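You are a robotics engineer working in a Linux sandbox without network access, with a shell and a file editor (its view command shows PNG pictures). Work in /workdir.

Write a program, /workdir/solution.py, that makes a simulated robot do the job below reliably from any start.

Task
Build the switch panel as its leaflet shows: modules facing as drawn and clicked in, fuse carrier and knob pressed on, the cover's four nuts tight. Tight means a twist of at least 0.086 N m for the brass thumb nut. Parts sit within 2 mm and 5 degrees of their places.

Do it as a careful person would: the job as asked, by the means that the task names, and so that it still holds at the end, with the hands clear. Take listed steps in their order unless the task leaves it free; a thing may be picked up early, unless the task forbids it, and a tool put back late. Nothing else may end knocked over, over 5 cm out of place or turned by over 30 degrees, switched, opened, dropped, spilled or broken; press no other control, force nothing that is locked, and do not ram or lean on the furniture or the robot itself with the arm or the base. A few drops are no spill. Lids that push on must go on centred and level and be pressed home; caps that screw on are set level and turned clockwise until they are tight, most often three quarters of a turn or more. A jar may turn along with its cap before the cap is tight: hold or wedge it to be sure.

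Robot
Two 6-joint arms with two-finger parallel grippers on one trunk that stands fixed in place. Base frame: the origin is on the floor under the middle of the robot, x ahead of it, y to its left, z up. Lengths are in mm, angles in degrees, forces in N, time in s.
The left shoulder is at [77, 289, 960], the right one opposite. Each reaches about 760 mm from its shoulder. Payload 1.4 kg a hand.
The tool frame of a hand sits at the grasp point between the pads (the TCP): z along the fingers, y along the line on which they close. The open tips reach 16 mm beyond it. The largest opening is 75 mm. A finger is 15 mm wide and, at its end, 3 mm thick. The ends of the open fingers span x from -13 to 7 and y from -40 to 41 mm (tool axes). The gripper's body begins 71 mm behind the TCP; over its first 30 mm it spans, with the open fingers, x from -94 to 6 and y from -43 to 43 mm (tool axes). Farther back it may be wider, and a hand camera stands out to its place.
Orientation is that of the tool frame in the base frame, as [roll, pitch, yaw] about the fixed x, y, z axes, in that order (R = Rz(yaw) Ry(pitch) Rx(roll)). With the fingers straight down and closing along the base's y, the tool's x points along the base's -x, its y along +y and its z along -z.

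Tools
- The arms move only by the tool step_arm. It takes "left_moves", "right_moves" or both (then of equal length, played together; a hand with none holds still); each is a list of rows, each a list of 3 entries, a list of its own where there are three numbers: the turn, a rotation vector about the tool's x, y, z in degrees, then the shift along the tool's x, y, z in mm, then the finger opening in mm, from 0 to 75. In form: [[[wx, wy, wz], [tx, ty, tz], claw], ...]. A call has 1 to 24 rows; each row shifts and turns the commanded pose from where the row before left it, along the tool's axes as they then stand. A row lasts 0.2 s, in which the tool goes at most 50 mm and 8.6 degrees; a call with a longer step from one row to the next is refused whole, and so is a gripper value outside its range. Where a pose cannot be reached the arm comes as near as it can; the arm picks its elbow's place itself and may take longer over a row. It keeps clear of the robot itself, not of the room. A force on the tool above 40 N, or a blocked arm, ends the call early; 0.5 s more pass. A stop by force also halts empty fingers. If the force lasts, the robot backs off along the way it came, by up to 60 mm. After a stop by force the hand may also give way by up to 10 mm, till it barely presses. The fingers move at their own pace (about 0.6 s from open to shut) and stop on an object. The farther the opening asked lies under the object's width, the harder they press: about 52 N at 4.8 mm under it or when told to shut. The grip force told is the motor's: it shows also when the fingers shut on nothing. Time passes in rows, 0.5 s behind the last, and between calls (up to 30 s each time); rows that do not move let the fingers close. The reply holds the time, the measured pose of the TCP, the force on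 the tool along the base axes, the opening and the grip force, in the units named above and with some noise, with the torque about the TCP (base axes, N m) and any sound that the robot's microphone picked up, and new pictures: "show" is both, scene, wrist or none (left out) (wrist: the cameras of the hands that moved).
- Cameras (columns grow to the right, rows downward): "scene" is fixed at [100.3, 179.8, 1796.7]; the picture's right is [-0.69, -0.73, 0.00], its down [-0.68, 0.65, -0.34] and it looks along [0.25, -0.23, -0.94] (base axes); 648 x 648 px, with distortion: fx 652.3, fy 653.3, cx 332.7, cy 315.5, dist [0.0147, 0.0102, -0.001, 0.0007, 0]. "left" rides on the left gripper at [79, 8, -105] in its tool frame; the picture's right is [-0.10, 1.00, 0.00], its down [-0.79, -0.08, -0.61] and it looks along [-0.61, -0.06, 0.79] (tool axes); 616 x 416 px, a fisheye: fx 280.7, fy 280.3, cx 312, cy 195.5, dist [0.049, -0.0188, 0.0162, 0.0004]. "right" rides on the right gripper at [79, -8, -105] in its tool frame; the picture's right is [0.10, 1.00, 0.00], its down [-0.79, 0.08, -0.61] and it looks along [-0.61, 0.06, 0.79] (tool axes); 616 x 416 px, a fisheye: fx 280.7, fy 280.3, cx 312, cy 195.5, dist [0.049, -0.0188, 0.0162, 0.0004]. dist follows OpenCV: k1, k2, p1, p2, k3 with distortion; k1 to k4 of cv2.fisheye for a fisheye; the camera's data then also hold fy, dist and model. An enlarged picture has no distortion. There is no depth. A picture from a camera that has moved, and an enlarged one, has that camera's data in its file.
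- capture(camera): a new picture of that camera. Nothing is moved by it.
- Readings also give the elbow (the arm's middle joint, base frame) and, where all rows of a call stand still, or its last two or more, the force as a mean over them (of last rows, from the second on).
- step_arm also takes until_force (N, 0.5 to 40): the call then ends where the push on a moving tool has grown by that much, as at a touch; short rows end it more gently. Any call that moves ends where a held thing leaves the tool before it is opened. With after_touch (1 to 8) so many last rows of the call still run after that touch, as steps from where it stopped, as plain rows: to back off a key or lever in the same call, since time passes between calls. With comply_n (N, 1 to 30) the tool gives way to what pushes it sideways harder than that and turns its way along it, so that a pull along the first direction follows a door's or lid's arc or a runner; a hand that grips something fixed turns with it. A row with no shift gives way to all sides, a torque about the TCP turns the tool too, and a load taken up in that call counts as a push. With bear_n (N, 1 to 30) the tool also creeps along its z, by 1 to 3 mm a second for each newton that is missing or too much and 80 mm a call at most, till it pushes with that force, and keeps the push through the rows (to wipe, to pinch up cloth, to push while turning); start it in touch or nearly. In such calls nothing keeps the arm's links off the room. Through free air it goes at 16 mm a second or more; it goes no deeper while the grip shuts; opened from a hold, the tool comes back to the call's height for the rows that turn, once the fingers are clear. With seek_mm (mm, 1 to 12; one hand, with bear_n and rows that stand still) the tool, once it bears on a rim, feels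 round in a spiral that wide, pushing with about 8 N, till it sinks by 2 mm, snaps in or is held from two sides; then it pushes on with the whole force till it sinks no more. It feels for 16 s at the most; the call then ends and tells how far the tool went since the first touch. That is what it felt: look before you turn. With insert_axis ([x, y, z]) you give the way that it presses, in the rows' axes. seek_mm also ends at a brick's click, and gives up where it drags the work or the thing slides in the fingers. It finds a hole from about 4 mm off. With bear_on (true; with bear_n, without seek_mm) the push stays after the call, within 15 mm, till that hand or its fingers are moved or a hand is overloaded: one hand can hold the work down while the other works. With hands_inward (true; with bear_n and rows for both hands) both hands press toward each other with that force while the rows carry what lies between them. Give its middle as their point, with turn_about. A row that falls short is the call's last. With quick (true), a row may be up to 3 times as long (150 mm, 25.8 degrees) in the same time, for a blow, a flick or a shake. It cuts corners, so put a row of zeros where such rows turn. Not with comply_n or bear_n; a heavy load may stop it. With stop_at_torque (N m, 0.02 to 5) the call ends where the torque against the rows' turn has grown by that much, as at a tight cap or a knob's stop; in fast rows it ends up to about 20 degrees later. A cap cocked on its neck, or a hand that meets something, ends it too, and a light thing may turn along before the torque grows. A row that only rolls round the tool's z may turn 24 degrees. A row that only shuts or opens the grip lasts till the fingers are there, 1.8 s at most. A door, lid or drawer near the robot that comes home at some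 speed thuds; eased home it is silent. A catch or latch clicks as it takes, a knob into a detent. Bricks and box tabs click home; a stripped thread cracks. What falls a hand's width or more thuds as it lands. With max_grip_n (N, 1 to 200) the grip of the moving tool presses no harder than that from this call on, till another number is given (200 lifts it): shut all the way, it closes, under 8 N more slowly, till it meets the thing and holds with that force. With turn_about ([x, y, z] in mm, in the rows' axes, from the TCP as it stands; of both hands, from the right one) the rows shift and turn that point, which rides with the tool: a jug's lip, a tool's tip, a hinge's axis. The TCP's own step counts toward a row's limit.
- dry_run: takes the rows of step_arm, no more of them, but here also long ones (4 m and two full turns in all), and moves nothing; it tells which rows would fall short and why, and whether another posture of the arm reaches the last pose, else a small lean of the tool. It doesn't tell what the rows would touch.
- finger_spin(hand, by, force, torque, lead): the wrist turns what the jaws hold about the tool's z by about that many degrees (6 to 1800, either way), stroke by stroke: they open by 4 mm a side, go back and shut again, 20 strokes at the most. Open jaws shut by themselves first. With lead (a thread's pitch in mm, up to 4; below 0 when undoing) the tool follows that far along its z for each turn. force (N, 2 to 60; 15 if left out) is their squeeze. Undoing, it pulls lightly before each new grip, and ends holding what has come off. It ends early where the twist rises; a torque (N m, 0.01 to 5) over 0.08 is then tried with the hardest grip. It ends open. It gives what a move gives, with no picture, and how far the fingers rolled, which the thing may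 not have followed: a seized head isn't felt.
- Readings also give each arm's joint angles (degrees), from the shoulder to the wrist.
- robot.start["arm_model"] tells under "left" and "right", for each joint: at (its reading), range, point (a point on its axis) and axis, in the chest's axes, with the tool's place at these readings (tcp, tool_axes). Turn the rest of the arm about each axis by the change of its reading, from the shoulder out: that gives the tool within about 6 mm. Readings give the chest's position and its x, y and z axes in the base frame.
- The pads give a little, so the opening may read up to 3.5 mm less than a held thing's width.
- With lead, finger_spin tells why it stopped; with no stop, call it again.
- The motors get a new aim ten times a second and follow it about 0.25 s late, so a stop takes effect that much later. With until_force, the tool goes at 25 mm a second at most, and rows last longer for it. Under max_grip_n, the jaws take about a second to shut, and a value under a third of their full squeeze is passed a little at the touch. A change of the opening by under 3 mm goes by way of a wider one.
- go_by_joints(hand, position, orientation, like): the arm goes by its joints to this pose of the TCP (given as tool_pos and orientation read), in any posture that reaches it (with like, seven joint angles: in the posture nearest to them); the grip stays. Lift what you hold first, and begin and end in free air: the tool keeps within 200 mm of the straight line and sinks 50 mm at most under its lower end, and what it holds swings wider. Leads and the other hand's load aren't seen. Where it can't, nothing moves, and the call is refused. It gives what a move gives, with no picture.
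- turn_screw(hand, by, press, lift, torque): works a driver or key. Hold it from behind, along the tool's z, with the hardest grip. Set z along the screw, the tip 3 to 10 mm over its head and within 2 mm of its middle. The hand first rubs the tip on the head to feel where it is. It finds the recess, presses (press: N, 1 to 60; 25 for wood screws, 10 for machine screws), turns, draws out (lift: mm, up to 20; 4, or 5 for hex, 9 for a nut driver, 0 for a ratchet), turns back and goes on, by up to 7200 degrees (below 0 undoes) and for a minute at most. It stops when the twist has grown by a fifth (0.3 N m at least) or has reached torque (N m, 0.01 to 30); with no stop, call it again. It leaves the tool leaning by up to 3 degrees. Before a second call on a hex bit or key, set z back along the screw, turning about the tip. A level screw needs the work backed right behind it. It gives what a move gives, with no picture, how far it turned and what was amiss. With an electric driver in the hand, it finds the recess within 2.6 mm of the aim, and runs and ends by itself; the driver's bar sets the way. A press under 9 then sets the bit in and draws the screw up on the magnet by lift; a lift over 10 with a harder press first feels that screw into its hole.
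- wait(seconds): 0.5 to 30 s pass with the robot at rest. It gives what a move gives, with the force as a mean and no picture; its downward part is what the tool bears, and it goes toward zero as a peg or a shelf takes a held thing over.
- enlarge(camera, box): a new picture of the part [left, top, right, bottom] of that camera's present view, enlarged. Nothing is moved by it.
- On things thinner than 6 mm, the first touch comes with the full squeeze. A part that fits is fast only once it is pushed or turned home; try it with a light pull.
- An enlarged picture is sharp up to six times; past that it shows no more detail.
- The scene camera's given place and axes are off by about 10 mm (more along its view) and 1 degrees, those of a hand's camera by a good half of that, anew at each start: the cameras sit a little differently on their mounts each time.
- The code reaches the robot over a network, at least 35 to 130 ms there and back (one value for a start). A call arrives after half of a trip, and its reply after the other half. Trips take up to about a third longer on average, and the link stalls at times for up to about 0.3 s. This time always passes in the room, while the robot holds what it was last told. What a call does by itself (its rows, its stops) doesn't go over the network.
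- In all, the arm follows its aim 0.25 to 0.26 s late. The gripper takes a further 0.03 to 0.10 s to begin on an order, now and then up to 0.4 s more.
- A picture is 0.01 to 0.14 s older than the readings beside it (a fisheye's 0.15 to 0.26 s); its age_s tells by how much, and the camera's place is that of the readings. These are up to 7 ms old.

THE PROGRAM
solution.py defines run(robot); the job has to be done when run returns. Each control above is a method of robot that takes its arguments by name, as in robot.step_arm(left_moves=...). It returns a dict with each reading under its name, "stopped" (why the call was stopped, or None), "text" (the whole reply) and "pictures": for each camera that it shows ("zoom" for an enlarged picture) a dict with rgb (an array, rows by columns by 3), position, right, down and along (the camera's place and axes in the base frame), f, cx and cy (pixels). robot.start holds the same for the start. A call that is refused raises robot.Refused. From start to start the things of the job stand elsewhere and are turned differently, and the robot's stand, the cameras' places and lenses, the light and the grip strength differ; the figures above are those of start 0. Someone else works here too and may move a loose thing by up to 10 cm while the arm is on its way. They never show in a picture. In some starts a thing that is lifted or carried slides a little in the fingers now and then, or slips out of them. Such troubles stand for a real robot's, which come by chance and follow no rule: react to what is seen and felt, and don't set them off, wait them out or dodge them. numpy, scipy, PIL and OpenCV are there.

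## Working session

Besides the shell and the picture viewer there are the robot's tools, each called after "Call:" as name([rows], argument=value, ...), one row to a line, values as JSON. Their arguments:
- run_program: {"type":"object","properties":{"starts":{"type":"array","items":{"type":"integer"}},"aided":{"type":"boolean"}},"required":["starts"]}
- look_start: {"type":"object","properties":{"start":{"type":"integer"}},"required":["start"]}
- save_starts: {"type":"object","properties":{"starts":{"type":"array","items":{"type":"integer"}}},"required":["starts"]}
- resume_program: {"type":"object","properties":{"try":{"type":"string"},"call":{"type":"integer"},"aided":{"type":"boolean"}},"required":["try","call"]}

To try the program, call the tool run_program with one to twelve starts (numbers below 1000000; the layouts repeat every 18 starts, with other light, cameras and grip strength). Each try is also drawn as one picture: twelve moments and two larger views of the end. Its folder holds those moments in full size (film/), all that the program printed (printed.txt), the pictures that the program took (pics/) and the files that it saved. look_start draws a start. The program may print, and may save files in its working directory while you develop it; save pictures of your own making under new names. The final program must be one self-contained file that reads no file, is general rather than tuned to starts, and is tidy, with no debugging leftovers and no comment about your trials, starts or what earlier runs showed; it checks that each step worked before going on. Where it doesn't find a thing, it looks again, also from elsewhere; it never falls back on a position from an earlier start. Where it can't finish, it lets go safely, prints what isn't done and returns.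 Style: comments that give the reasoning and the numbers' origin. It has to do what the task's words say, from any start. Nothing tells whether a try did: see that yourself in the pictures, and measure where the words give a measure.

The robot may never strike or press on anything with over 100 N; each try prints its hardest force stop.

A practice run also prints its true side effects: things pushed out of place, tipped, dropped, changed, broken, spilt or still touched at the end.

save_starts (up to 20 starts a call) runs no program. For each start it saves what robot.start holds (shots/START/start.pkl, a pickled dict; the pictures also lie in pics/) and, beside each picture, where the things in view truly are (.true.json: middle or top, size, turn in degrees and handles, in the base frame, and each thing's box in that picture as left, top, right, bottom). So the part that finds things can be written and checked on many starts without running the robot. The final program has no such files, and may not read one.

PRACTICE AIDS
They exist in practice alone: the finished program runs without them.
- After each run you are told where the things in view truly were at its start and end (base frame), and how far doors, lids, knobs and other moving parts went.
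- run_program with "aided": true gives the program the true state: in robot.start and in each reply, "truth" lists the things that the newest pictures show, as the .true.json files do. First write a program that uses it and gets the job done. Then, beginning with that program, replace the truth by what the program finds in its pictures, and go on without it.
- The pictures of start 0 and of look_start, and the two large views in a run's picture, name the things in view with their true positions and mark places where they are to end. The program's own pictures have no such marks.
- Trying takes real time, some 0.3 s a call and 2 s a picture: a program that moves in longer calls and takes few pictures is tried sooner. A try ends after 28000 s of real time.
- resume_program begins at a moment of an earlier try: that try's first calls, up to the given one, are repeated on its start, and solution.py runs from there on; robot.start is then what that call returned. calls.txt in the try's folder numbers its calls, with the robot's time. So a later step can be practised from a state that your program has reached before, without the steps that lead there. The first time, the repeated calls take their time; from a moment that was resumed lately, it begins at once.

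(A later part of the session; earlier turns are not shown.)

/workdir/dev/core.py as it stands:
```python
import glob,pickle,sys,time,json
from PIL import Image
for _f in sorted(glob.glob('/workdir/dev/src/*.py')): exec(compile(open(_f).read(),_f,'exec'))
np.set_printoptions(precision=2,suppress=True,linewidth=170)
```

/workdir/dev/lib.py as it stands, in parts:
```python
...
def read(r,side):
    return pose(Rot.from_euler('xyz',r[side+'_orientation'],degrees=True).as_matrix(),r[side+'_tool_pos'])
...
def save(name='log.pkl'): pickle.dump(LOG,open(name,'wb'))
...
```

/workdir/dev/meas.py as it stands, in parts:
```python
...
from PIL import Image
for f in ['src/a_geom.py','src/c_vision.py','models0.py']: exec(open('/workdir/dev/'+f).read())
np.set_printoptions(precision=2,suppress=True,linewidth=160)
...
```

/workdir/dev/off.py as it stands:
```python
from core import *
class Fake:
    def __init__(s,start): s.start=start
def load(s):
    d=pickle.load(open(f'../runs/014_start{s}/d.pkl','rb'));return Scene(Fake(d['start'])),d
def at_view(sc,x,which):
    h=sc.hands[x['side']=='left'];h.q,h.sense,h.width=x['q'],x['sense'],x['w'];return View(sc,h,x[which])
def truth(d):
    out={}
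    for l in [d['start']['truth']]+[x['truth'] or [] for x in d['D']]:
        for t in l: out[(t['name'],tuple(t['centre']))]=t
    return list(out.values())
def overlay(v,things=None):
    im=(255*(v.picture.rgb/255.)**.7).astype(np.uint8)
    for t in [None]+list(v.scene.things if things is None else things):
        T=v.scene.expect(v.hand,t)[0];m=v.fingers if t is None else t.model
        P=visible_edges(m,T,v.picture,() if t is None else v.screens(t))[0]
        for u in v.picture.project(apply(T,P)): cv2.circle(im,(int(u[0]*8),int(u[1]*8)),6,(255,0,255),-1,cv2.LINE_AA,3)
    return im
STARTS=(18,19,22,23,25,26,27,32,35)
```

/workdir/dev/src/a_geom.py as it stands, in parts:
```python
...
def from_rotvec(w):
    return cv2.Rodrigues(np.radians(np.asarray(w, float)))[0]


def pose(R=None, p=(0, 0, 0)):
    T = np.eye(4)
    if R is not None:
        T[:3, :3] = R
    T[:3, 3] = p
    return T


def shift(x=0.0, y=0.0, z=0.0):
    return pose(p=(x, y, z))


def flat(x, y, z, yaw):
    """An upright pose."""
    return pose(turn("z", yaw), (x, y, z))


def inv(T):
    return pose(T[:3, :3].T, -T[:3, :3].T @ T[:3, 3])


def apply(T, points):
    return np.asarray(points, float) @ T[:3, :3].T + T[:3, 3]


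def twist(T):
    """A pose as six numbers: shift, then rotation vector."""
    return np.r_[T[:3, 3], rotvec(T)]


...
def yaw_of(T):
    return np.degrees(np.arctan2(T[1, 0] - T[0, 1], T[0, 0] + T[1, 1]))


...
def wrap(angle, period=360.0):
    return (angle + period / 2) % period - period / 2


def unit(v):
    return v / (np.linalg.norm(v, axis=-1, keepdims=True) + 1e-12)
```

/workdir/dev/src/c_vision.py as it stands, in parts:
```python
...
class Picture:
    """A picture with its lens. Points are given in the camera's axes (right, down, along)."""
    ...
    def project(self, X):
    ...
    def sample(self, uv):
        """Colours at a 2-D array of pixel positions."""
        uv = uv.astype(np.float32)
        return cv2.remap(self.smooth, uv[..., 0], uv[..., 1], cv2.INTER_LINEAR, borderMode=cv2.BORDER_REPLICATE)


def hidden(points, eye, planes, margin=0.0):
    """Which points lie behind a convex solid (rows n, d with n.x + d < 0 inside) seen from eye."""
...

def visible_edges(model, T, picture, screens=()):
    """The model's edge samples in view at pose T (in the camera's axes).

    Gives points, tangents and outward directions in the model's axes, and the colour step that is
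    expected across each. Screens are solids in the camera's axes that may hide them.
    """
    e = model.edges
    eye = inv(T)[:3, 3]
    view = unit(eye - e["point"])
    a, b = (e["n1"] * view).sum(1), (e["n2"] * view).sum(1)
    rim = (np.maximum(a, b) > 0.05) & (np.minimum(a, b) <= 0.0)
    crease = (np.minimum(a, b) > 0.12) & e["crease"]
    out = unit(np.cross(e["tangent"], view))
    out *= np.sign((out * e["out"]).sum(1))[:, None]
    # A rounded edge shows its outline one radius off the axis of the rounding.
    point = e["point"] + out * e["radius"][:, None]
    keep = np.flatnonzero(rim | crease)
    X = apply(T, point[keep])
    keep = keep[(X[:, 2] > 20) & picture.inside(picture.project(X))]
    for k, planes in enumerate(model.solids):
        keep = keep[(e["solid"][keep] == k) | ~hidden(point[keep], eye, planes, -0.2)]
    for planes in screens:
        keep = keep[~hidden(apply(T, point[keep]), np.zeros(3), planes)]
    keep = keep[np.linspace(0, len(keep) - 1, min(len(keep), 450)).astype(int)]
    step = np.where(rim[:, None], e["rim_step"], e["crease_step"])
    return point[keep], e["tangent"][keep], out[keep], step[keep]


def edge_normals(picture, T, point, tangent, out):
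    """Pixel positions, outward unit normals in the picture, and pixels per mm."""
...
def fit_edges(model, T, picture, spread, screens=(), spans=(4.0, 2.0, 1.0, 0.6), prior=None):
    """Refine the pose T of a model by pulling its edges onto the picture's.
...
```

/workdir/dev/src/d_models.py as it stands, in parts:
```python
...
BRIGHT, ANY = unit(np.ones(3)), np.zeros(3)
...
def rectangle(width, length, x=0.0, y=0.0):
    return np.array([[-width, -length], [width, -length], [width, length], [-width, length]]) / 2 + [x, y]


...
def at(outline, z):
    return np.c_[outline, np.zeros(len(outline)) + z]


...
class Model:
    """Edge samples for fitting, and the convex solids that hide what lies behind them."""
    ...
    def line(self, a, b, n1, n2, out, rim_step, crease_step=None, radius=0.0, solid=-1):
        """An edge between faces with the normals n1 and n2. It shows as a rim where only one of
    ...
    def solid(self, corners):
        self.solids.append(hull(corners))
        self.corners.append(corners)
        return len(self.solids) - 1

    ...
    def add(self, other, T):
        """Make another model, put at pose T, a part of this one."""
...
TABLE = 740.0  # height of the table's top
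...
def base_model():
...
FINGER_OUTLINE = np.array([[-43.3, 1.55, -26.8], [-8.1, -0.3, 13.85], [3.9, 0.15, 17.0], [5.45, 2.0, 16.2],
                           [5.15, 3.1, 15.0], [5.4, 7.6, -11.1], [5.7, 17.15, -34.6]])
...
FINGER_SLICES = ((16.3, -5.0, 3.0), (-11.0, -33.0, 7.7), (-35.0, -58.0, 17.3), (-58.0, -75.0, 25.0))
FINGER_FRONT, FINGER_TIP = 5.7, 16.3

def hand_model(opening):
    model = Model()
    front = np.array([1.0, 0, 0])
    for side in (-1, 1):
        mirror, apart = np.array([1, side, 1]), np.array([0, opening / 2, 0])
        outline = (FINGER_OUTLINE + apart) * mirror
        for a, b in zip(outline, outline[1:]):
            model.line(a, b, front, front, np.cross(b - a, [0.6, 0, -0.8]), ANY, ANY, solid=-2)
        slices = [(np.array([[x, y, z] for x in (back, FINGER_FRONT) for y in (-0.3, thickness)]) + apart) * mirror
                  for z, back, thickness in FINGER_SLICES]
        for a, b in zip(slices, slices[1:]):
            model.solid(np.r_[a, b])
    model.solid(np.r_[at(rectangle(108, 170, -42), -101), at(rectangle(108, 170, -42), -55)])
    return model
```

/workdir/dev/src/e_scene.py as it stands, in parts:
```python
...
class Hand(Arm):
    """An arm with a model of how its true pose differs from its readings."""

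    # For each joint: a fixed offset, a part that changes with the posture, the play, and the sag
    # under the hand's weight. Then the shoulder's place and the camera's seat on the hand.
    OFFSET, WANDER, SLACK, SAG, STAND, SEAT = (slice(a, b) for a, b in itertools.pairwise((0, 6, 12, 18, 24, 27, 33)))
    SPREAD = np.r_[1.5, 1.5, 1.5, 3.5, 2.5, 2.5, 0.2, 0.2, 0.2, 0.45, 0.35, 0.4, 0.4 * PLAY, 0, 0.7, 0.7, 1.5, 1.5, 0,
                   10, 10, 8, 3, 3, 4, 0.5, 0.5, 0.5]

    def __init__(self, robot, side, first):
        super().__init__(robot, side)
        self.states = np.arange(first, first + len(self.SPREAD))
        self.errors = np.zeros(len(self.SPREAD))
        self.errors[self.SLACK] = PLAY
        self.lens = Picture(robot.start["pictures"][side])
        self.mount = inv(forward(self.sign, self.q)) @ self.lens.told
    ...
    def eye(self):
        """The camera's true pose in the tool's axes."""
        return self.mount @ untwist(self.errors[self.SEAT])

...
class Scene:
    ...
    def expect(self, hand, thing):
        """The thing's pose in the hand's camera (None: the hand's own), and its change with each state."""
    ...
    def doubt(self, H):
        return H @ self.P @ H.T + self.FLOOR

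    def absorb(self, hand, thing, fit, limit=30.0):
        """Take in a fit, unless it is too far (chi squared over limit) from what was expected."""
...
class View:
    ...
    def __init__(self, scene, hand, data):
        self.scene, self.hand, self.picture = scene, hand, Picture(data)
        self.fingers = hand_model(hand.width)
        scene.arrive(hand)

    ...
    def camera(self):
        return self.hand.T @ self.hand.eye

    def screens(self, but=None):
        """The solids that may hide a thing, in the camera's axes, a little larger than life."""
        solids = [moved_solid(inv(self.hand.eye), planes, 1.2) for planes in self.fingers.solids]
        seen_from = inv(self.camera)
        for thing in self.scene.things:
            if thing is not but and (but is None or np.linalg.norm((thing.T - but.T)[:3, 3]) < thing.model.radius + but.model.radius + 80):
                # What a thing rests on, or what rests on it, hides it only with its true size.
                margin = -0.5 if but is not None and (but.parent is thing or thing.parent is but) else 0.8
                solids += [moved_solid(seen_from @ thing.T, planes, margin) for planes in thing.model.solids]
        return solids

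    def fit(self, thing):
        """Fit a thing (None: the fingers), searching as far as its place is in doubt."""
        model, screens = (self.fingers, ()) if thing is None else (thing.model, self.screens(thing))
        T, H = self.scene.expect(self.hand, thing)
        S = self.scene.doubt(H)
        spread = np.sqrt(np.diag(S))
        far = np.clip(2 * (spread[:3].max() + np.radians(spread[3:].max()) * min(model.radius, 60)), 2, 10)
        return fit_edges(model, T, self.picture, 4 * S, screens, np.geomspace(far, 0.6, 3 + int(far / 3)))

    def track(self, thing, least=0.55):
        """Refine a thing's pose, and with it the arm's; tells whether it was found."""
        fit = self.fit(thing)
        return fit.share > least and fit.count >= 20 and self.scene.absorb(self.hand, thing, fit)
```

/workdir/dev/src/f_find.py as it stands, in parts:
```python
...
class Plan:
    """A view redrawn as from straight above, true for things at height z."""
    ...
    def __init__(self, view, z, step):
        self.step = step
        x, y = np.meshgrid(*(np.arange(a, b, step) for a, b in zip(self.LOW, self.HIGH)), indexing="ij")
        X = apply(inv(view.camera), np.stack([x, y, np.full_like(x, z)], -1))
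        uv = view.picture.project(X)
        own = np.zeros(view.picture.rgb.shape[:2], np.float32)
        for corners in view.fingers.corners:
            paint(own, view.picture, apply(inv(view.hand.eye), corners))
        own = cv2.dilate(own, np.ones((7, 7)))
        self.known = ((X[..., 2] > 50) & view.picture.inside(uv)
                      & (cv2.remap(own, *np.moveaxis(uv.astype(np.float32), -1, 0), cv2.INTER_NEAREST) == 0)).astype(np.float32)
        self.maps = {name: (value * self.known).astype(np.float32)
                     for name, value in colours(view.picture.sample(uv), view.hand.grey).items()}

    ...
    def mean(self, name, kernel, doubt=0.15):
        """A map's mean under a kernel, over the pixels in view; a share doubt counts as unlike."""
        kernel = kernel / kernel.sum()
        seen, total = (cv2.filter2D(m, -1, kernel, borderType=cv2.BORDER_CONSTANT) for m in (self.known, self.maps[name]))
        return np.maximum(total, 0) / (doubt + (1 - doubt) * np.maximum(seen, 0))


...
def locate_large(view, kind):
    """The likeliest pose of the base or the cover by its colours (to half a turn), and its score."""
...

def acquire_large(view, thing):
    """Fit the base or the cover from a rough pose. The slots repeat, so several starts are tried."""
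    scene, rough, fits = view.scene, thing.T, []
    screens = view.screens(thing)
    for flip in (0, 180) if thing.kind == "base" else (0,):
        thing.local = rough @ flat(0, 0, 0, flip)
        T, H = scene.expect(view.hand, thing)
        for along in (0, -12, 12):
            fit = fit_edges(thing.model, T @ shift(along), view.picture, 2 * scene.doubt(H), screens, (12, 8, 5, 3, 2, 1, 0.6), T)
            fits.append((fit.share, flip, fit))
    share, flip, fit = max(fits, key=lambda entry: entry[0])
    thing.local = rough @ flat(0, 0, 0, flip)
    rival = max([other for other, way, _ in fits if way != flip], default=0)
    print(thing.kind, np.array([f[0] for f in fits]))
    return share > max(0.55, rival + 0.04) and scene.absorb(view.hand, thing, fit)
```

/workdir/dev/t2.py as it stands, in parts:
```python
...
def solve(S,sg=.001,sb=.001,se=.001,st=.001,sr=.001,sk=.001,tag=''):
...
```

View /workdir/dev/v/a.png

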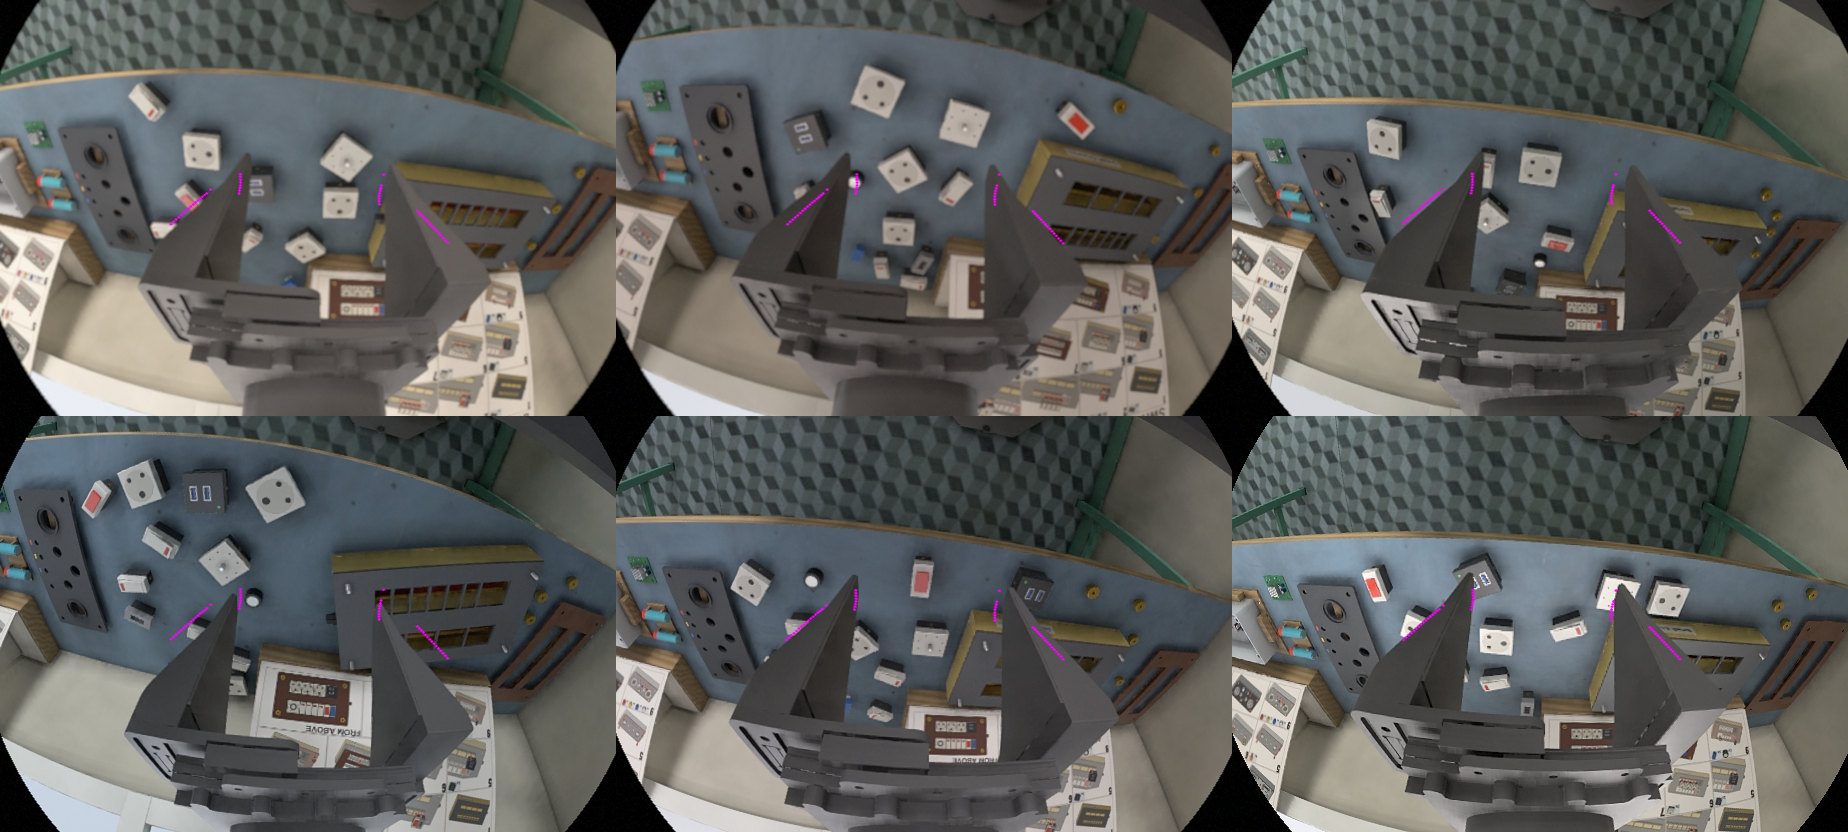

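```bash
cd /workdir/dev; python3 - <<'E'
import re
p='src/c_vision.py';s=open(p).read()
s=s.replace('''def visible_edges(model, T, picture, screens=()):''','''def visible_edges(model, T, picture, screens=(), most=450):''')
s=s.replace('min(len(keep), 450)','min(len(keep), most)')
s=s.replace('''        keep = keep[(e["solid"][keep] == k) | ~hidden(point[keep], eye, planes, -0.2)]''','''        keep = keep[(e["solid"][keep] == k) | ~hidden(point[keep], eye, planes, -0.2)]''')
s+='''

def scan(model, poses, picture, axes, reach, screens=(), keep=2):
    """Slide each of the poses along two axes (camera's axes) by up to reach; the best few places."""
    grid = np.stack(np.meshgrid(*[np.linspace(-reach, reach, 21)] * 2), -1).reshape(-1, 2)
    found, slopes = [], None
    for T in poses:
        point, tangent, out, step = visible_edges(model, T, picture, screens, 120)
        if len(point) < 12:
            continue
        uv, normal, scale = edge_normals(picture, T, point, tangent, out)
        if slopes is None:  # blurred so that no edge falls between the grid's places
            blur = max(0.8, 0.06 * reach * np.median(scale))
            smooth = cv2.GaussianBlur(picture.rgb.astype(np.float32), (0, 0), blur)
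            level = (smooth.mean(2, keepdims=True) + 25) * 8 / (2.5 * blur)
            slopes = [cv2.Sobel(smooth, -1, *order) / level for order in ((1, 0), (0, 1))]
        moves = np.array([picture.project(apply(T, point) + axis) - uv for axis in axes])
        where = (uv + np.einsum("ga,apc->gpc", grid, moves)).astype(np.float32)
        dx, dy = (cv2.remap(slope, where, None, cv2.INTER_LINEAR) for slope in slopes)
        nx, ny = normal.T[:, :, None].astype(np.float32)
        across, along = dx * nx + dy * ny, np.linalg.norm(dx * ny - dy * nx, axis=2)
        strength = np.where(step.any(1), -(across * step).sum(2), np.linalg.norm(across, axis=2))
        score = (np.maximum(strength - along, 0) / (np.abs(strength) + 0.15)).sum(1) / (len(point) + 10)
        for _ in range(keep):
            best = score.argmax()
            found.append((score[best], shift(*grid[best] @ axes) @ T))
            score[np.linalg.norm(grid - grid[best], axis=1) < reach / 3] = -1
    return sorted(found, key=lambda entry: -entry[0])[:keep]
'''
open(p,'w').write(s)
p='src/d_models.py';s=open(p).read()
a=s.index('def hand_model')
s=s[:a]+'''def hand_models(opening):
    """The fingers' outline, and the solids of the fingers and the gripper's body."""
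    outline, body = Model(), Model()
    front = np.array([1.0, 0, 0])
    for side in (-1, 1):
        mirror, apart = np.array([1, side, 1]), np.array([0, opening / 2, 0])
        points = (FINGER_OUTLINE + apart) * mirror
        for a, b in zip(points, points[1:]):
            outline.line(a, b, front, front, np.cross(b - a, [0.6, 0, -0.8]), ANY, ANY)
        slices = [(np.array([[x, y, z] for x in (back, FINGER_FRONT) for y in (-0.3, thickness)]) + apart) * mirror
                  for z, back, thickness in FINGER_SLICES]
        for a, b in zip(slices, slices[1:]):
            body.solid(np.r_[a, b])
    body.solid(np.r_[at(rectangle(108, 170, -42), -101), at(rectangle(108, 170, -42), -55)])
    return outline, body
'''
open(p,'w').write(s)
p='src/e_scene.py';s=open(p).read()
s=s.replace("10, 10, 8, 3, 3, 4, 0.5, 0.5, 0.5]","10, 10, 8, 4, 4, 7, 0.6, 0.6, 0.6]")
s=s.replace("self.fingers = hand_model(hand.width)","self.fingers, self.body = hand_models(hand.width)")
s=s.replace("for planes in self.fingers.solids]","for planes in self.body.solids]")
a=s.index('    def fit(self, thing):');b=s.index('    def track(')
s=s[:a]+'''    def fit(self, thing):
        """Fit a thing (None: the fingers), searching as far as its place is in doubt."""
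        model, screens = (self.fingers, ()) if thing is None else (thing.model, self.screens(thing))
        T, H = self.scene.expect(self.hand, thing)
        S = self.scene.doubt(H)
        spread = 2.5 * np.sqrt(np.diag(S))
        reach, swing = spread[:3].max(), np.radians(spread[3:].max()) * min(model.radius, 100)
        starts = [T]
        if reach + swing > 6:
            # The fingers are slid across the view at several depths, other things over the table.
            if thing is None:
                axes, poses = np.eye(3)[:2], [shift(*unit(T[:3, 3]) * depth) @ T for depth in np.linspace(-reach, reach, 7)]
            else:
                axes = self.camera[:2, :3]
                count = 1 + 2 * int(min(swing / max(1.5, reach / 7), 8))
                poses = [T @ pose(from_rotvec(thing.T[2, :3] * angle))
                         for angle in (np.arange(count) - count // 2) * 2 * spread[3:].max() / count]
            starts = [found for _, found in scan(model, poses, self.picture, axes, max(reach, 6), screens, 3)] or starts
        far = np.clip((reach + swing) / (1 if starts[0] is T else 4), 2, 8)
        fits = [fit_edges(model, start, self.picture, 4 * S, screens, np.geomspace(far, 0.6, 3 + int(far / 3)), T) for start in starts]
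        return max(fits, key=lambda fit: fit.share)

'''+s[b:]
open(p,'w').write(s)
p='src/f_find.py';s=open(p).read()
s=s.replace("view.fingers.corners","view.body.corners")
a=s.index('def acquire_large')
s=s[:a]+'''def acquire_large(view, thing):
    """Fit the base or the cover from a rough pose; the base's slots tell which way round it lies."""
    rough, fits = thing.T, []
    for flip in (0, 180) if thing.kind == "base" else (0,):
        thing.local = rough @ flat(0, 0, 0, flip)
        fits.append((view.fit(thing), thing.local))
    fits.sort(key=lambda entry: -entry[0].share)
    fit, thing.local = fits[0]
    return fit.share > max([0.55] + [other.share + 0.04 for other, _ in fits[1:]]) and view.scene.absorb(view.hand, thing, fit)
'''
open(p,'w').write(s)
E
cat > t.py <<'E'
from off import *
for s in STARTS:
    sc,d=load(s);D=d['D'];t0=time.time();tb=[t for t in truth(d) if 'panel' in t['name']][0];tc=[t for t in truth(d) if 'cover' in t['name']][0]
    print(s,'fingers',end=' ')
    for i in (2,0,9,7):
        v=at_view(sc,D[i],'zoom');f=v.fit(None);print(round(f.share,2),int(v.track(None)),end=', ')
    print(sc.hands[0].errors[27:],sc.hands[1].errors[27:])
    v=at_view(sc,D[0],'wide')
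    score,T=locate_large(v,'base')
    b=sc.add('base',base_model(),T,(8,.1,.05,3));ok=acquire_large(v,b)
    print('   ',ok,end=' ')
    for i,w in((1,'wide'),(1,'zoom'),(2,'wide'),(6,'wide'),(7,'wide'),(7,'zoom'),(8,'wide'),(8,'zoom'),(9,'wide'),(10,'wide'),(0,'zoom')):
        v=at_view(sc,D[i],w);f=v.fit(b);print(round(f.share,2),int(f.share>.55 and sc.absorb(v.hand,b,f)),end=', ')
    print((b.T@shift(-7))[:2,3]-tb['centre'][:2],round(wrap(yaw_of(b.T)-tb['yaw']),1),end=' ')
    v=at_view(sc,D[9],'wide');score,T=locate_large(v,'cover');print(round(float(score),2),T[:2,3]-tc['centre'][:2],round(time.time()-t0,1))
E
python3 t.py
```

```text
18 fingers 0.91 1, 0.88 1, 0.95 1, 0.92 1, [-5.4   2.36 -5.68 -0.77  0.17  0.31] [ 1.11  0.17  2.23  0.34  0.34 -0.45]
    True 1.0 1, 0.83 1, 0.96 1, 0.99 1, 0.84 1, 0.83 1, 0.87 1, 0.7 1, 0.9 1, 0.9 1, 0.9 1, [1.04 4.38] -0.7 0.47 [1. 2.] 6.3
19 fingers 0.96 1, 0.9 1, 0.96 1, 0.96 1, [ 2.98  4.6  -4.38  0.21  0.58 -0.12] [-5.54 -1.22  7.37 -0.59 -0.05 -0.29]
    True 0.97 1, 0.91 1, 0.95 1, 0.99 1, 0.99 1, 0.86 1, 0.93 1, 0.57 1, 0.96 1, 0.91 1, 0.84 1, [ 3.59 -3.67] -1.0 0.51 [11. -4.] 6.7
22 fingers 0.96 1, 0.97 1, 0.98 1, 0.96 1, [-9.19  3.28  2.26  0.02  0.83  0.  ] [ 2.82 -0.59  3.68  0.88  0.4  -0.65]
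    True 0.98 1, 0.69 0, 0.91 1, 0.98 1, 0.84 1, 0.82 1, 0.92 1, 0.58 1, 0.41 0, 0.32 0, 0.84 1, [-6.57  5.19] 1.4 0.12 [-162. -142.] 4.8
23 fingers 0.99 1, 0.93 1, 0.96 1, 0.93 1, [ 2.09 -7.75 -5.38  0.5   0.26  0.62] [-2.23 -0.86 -1.01 -0.17  0.3  -0.11]
    True 0.95 1, 0.86 0, 0.92 1, 0.96 1, 0.91 1, 0.72 1, 1.0 1, 0.85 1, 0.91 1, 0.94 1, 0.85 1, [ -2.41 -10.59] -1.6 0.55 [ 4. -9.] 5.4
25 fingers 0.98 1, 0.96 1, 0.93 1, 0.96 1, [-2.73 -0.3   4.63 -0.09 -0.07  0.08] [ -1.53   0.96 -13.53  -0.22   0.43   0.07]
    True 0.98 1, 0.81 1, 0.94 1, 0.99 1, 0.96 1, 0.9 1, 0.98 1, 0.66 1, 0.87 1, 0.92 1, 0.92 1, [  8.34 -12.2 ] -1.3 0.12 [-176. -143.] 6.0
26 fingers 0.97 1, 0.95 1, 0.94 1, 0.93 1, [-2.46  2.27  0.82  0.23  0.5   0.7 ] [-3.68 -5.21  6.45  0.27 -0.03  0.27]
    True 0.98 1, 0.77 0, 0.95 1, 0.96 1, 0.46 0, 0.32 0, 0.48 0, 0.2 0, 0.94 1, 0.97 1, 0.85 1, [-36.57  11.53] 0.6 0.26 [-38. -60.] 5.8
27 fingers 0.9 1, 0.97 1, 0.99 1, 0.93 1, [-8.03 -2.76 16.93 -0.54 -0.36 -0.34] [-8.1   2.67 -0.28 -0.32 -0.23  0.75]
    True 0.98 1, 0.9 1, 0.95 1, 0.94 1, 0.91 1, 0.71 1, 1.0 1, 0.83 1, 0.9 1, 0.97 1, 0.84 1, [  5.18 -11.2 ] -0.6 0.64 [  2. -10.] 5.2
32 fingers 0.96 1, 0.94 1, 0.98 1, 0.92 1, [ 1.64  5.41 -0.32 -0.06  0.22  0.18] [ 1.76  2.9   0.14 -0.65  0.16 -0.09]
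    True 1.0 1, 0.0 0, 0.89 1, 0.94 1, 0.93 1, 0.91 1, 0.91 1, 0.71 1, 0.88 1, 0.93 1, 0.86 1, [8.75 4.45] -0.6 0.23 [5. 2.] 4.3
35 fingers 0.94 1, 0.9 1, 0.98 1, 0.98 1, [ 3.2   3.35  6.    0.11 -0.52 -0.12] [ 4.89  3.47 -0.61 -0.39 -0.17 -0.38]
    True 1.0 1, 0.92 1, 0.98 1, 0.98 1, 0.91 1, 0.8 1, 1.0 1, 0.83 1, 0.91 1, 0.92 1, 0.79 1, [ 4.82 -7.29] 0.4 0.62 [ 2. -7.] 4.5
```

```bash
cd /workdir/dev; cat > t.py <<'E'
from off import *
ims=[]
for s in (23,26,22):
    sc,d=load(s);D=d['D']
    for i in (2,0,9,7):
        v=at_view(sc,D[i],'zoom');v.track(None)
    v=at_view(sc,D[0],'wide')
    score,T=locate_large(v,'base')
    b=sc.add('base',base_model(),T,(8,.1,.05,3));ok=acquire_large(v,b)
    for i,w in((0,'zoom'),(1,'wide'),(1,'zoom'),(7,'wide'),(8,'wide'),(9,'wide')):
        v=at_view(sc,D[i],w);f=v.fit(b);T,H=sc.expect(v.hand,b);S=sc.doubt(H);e=twist(inv(T)@f.T)
        pull=np.linalg.solve(f.info@S+np.eye(6),f.info@e+f.gradient)
        print(s,i,w,round(f.share,2),f.count,'e',e,'sd',np.sqrt(np.diag(S)),'chi',round(pull@S@pull,1),np.abs(twist(inv(Picture(D[i]['wide']).told)@v.picture.told)).max().round(2))
        if f.share>.55: sc.absorb(v.hand,b,f)
        if (i,w) in((1,'zoom'),(7,'wide')): ims.append(cv2.resize(overlay(v),(616,416)))
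Image.fromarray(np.vstack([np.hstack(ims[0::2]),np.hstack(ims[1::2])])).save('v/a.png')
E
python3 t.py
```

```text
23 0 zoom 0.86 387 e [ 2.64 -1.63  0.33  0.32  0.05  0.78] sd [0.56 0.74 0.67 0.47 0.48 0.27] chi 30.0 0.23
23 1 wide 0.96 430 e [ 5.11 -2.88 -0.23 -0.54  0.42  1.7 ] sd [4.64 4.94 2.6  0.81 0.75 0.93] chi 5.9 0.0
23 1 zoom 0.86 386 e [-1.46 -0.24 -0.04 -0.38  0.07 -1.46] sd [0.55 0.64 0.64 0.39 0.38 0.21] chi 42.0 1.1
23 7 wide 0.91 410 e [17.69 -2.4  -4.04  3.13  0.15  6.97] sd [30.69 29.21 20.23  3.3   3.71  3.49] chi 5.6 0.0
23 8 wide 1.0 233 e [-3.06  9.96  1.84  0.37  1.33 -1.2 ] sd [4.9  5.65 3.38 0.87 0.87 0.94] chi 6.6 0.0
23 9 wide 0.92 412 e [ 3.24  8.16 -4.63  0.45 -0.69  0.24] sd [4.64 6.91 3.77 0.78 0.65 0.63] chi 3.1 0.0
26 0 zoom 0.93 249 e [-2.32  1.67 -0.35  0.39 -0.2   0.44] sd [0.74 1.37 1.08 0.66 0.61 0.36] chi 13.5 0.32
26 1 wide 0.98 290 e [-11.27  -5.65  -2.08  -3.08   1.25   1.46] sd [5.84 5.05 3.87 0.81 0.81 0.94] chi 21.7 0.0
26 1 zoom 0.75 72 e [ 1.17 -0.8  -0.16 -0.64  0.45  0.07] sd [0.93 1.11 1.13 0.41 0.41 0.25] chi 5.7 0.32
26 7 wide 0.35 150 e [37.54 -1.96  4.17  0.55 -0.95 -2.57] sd [29.83 30.48 21.48  3.69  3.33  3.4 ] chi 2.6 0.0
26 8 wide 0.58 202 e [48.85 75.5  -0.84  6.21  2.92  3.75] sd [27.62 29.93 21.71  3.79  3.18  3.4 ] chi 38.3 0.0
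26 9 wide 0.94 165 e [31.39 57.2  16.38  5.4   0.04 -2.43] sd [24.07 35.5  22.78  4.23  2.56  3.4 ] chi 8.0 0.0
22 0 zoom 0.85 311 e [-2.94  2.12  0.3   0.47 -0.02  0.47] sd [0.89 1.92 1.51 0.63 0.63 0.38] chi 19.3 0.21
22 1 wide 0.98 364 e [-10.09  -2.06  -3.48  -2.     1.72   1.27] sd [5.83 5.06 4.09 0.81 0.82 0.94] chi 16.0 0.0
22 1 zoom 0.69 108 e [ 1.42  2.15 -0.54  0.48  1.39 -0.64] sd [0.84 1.03 1.04 0.4  0.4  0.22] chi 33.5 0.62
22 7 wide 0.84 313 e [15.37 22.75 18.47 -0.66 -4.06  3.85] sd [30.61 30.93 23.95  3.72  3.29  3.38] chi 7.6 0.0
22 8 wide 0.92 295 e [ 3.36 -7.75 -0.95  1.82  0.25 -0.7 ] sd [5.64 5.57 4.44 0.92 0.86 0.98] chi 18.2 0.0
22 9 wide 0.41 35 e [ 15.66 -18.15   1.07  -0.71  -0.48  -1.83] sd [4.88 6.8  4.61 0.77 0.63 0.65] chi 15.3 0.0
```

View /workdir/dev/v/a.png

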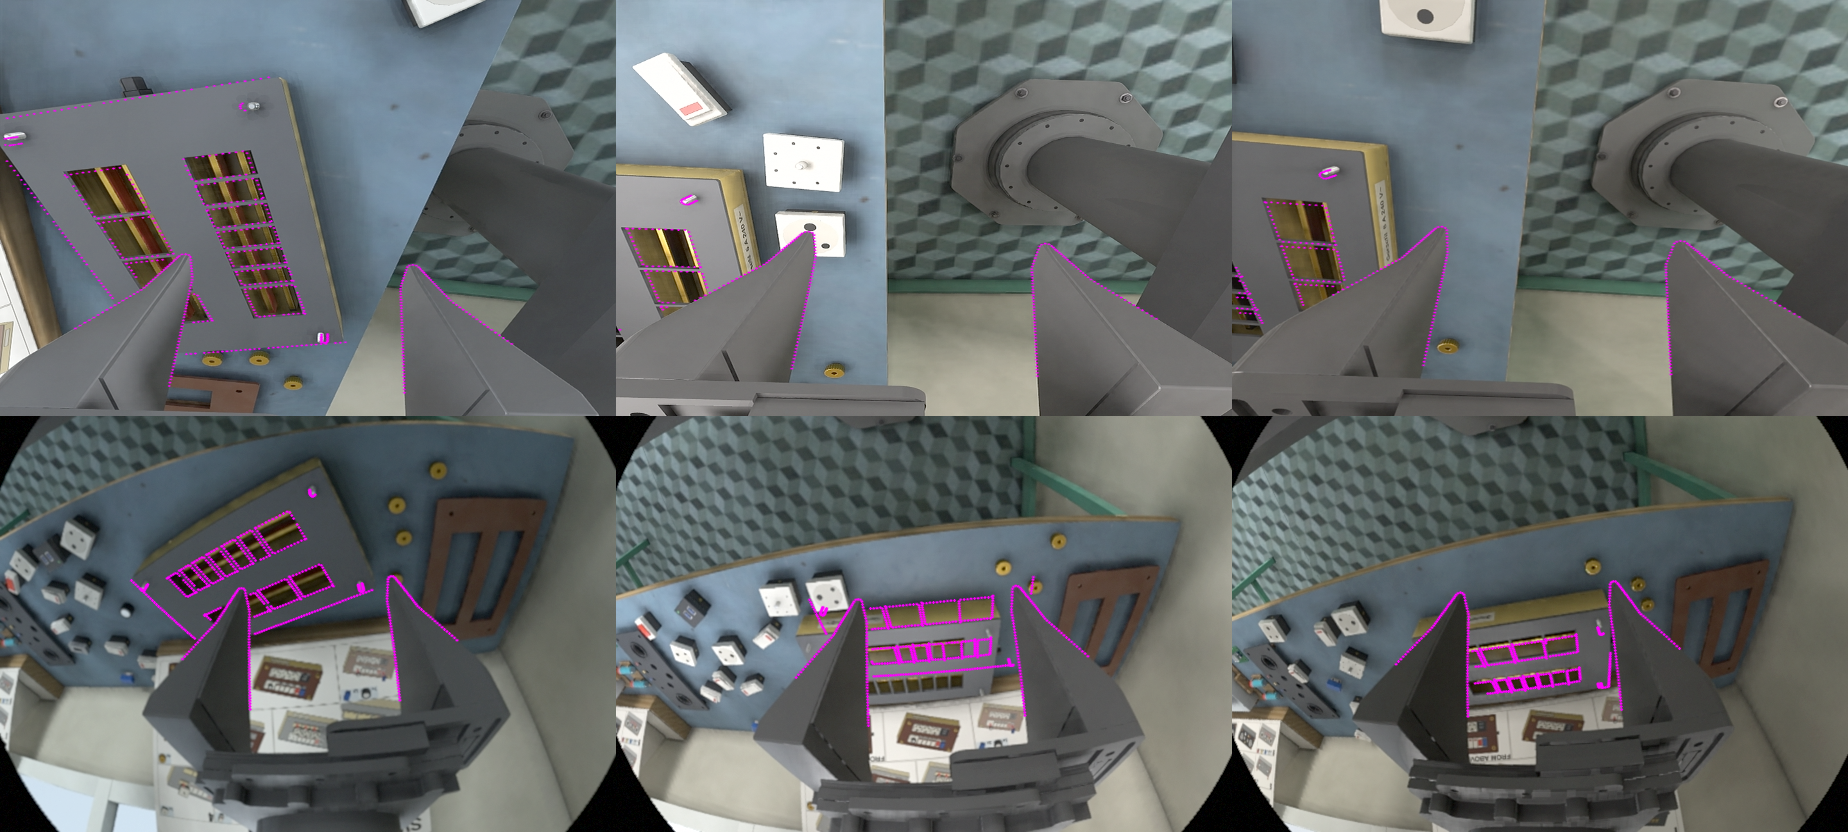

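```bash
cd /workdir/dev; cat >> off.py <<'E'
def calibrated(s):
    sc,d=load(s);D=d['D']
    for i in (2,0,9,7):
        v=at_view(sc,D[i],'zoom');v.track(None)
    v=at_view(sc,D[0],'zoom');score,T=locate_large(at_view(sc,D[0],'wide'),'base')
    b=sc.add('base',base_model(),T,(8,.1,.05,3));acquire_large(at_view(sc,D[0],'wide'),b)
    for i,w in((2,'wide'),(6,'wide'),(7,'wide'),(9,'wide')): at_view(sc,D[i],w).track(b)
    return sc,d,b
E
cat > t.py <<'E'
from off import *
ims=[]
for s,i in ((18,5),(22,5),(35,2),(27,4)):
    sc,d,b=calibrated(s);v=at_view(sc,d['D'][i],'wide');p=Plan(v,TABLE+18,2.0)
    x,y=np.meshgrid(*(np.arange(a,c,2.0) for a,c in zip(p.LOW,p.HIGH)),indexing='ij')
    rgb=v.picture.sample(v.picture.project(apply(inv(v.camera),np.stack([x,y,x*0+TABLE+18],-1))))*p.known[...,None]
    m=np.stack([p.maps['solid'],p.maps['neutral'],p.maps['blue']+p.maps['table']*.3],-1)*255
    ims.append(np.vstack([(255*(rgb/255)**.7)[20:,30:430],m[20:,30:430]]).astype(np.uint8))
Image.fromarray(np.hstack(ims)).save('v/a.png')
E
python3 t.py
```

```text
(no output)
```

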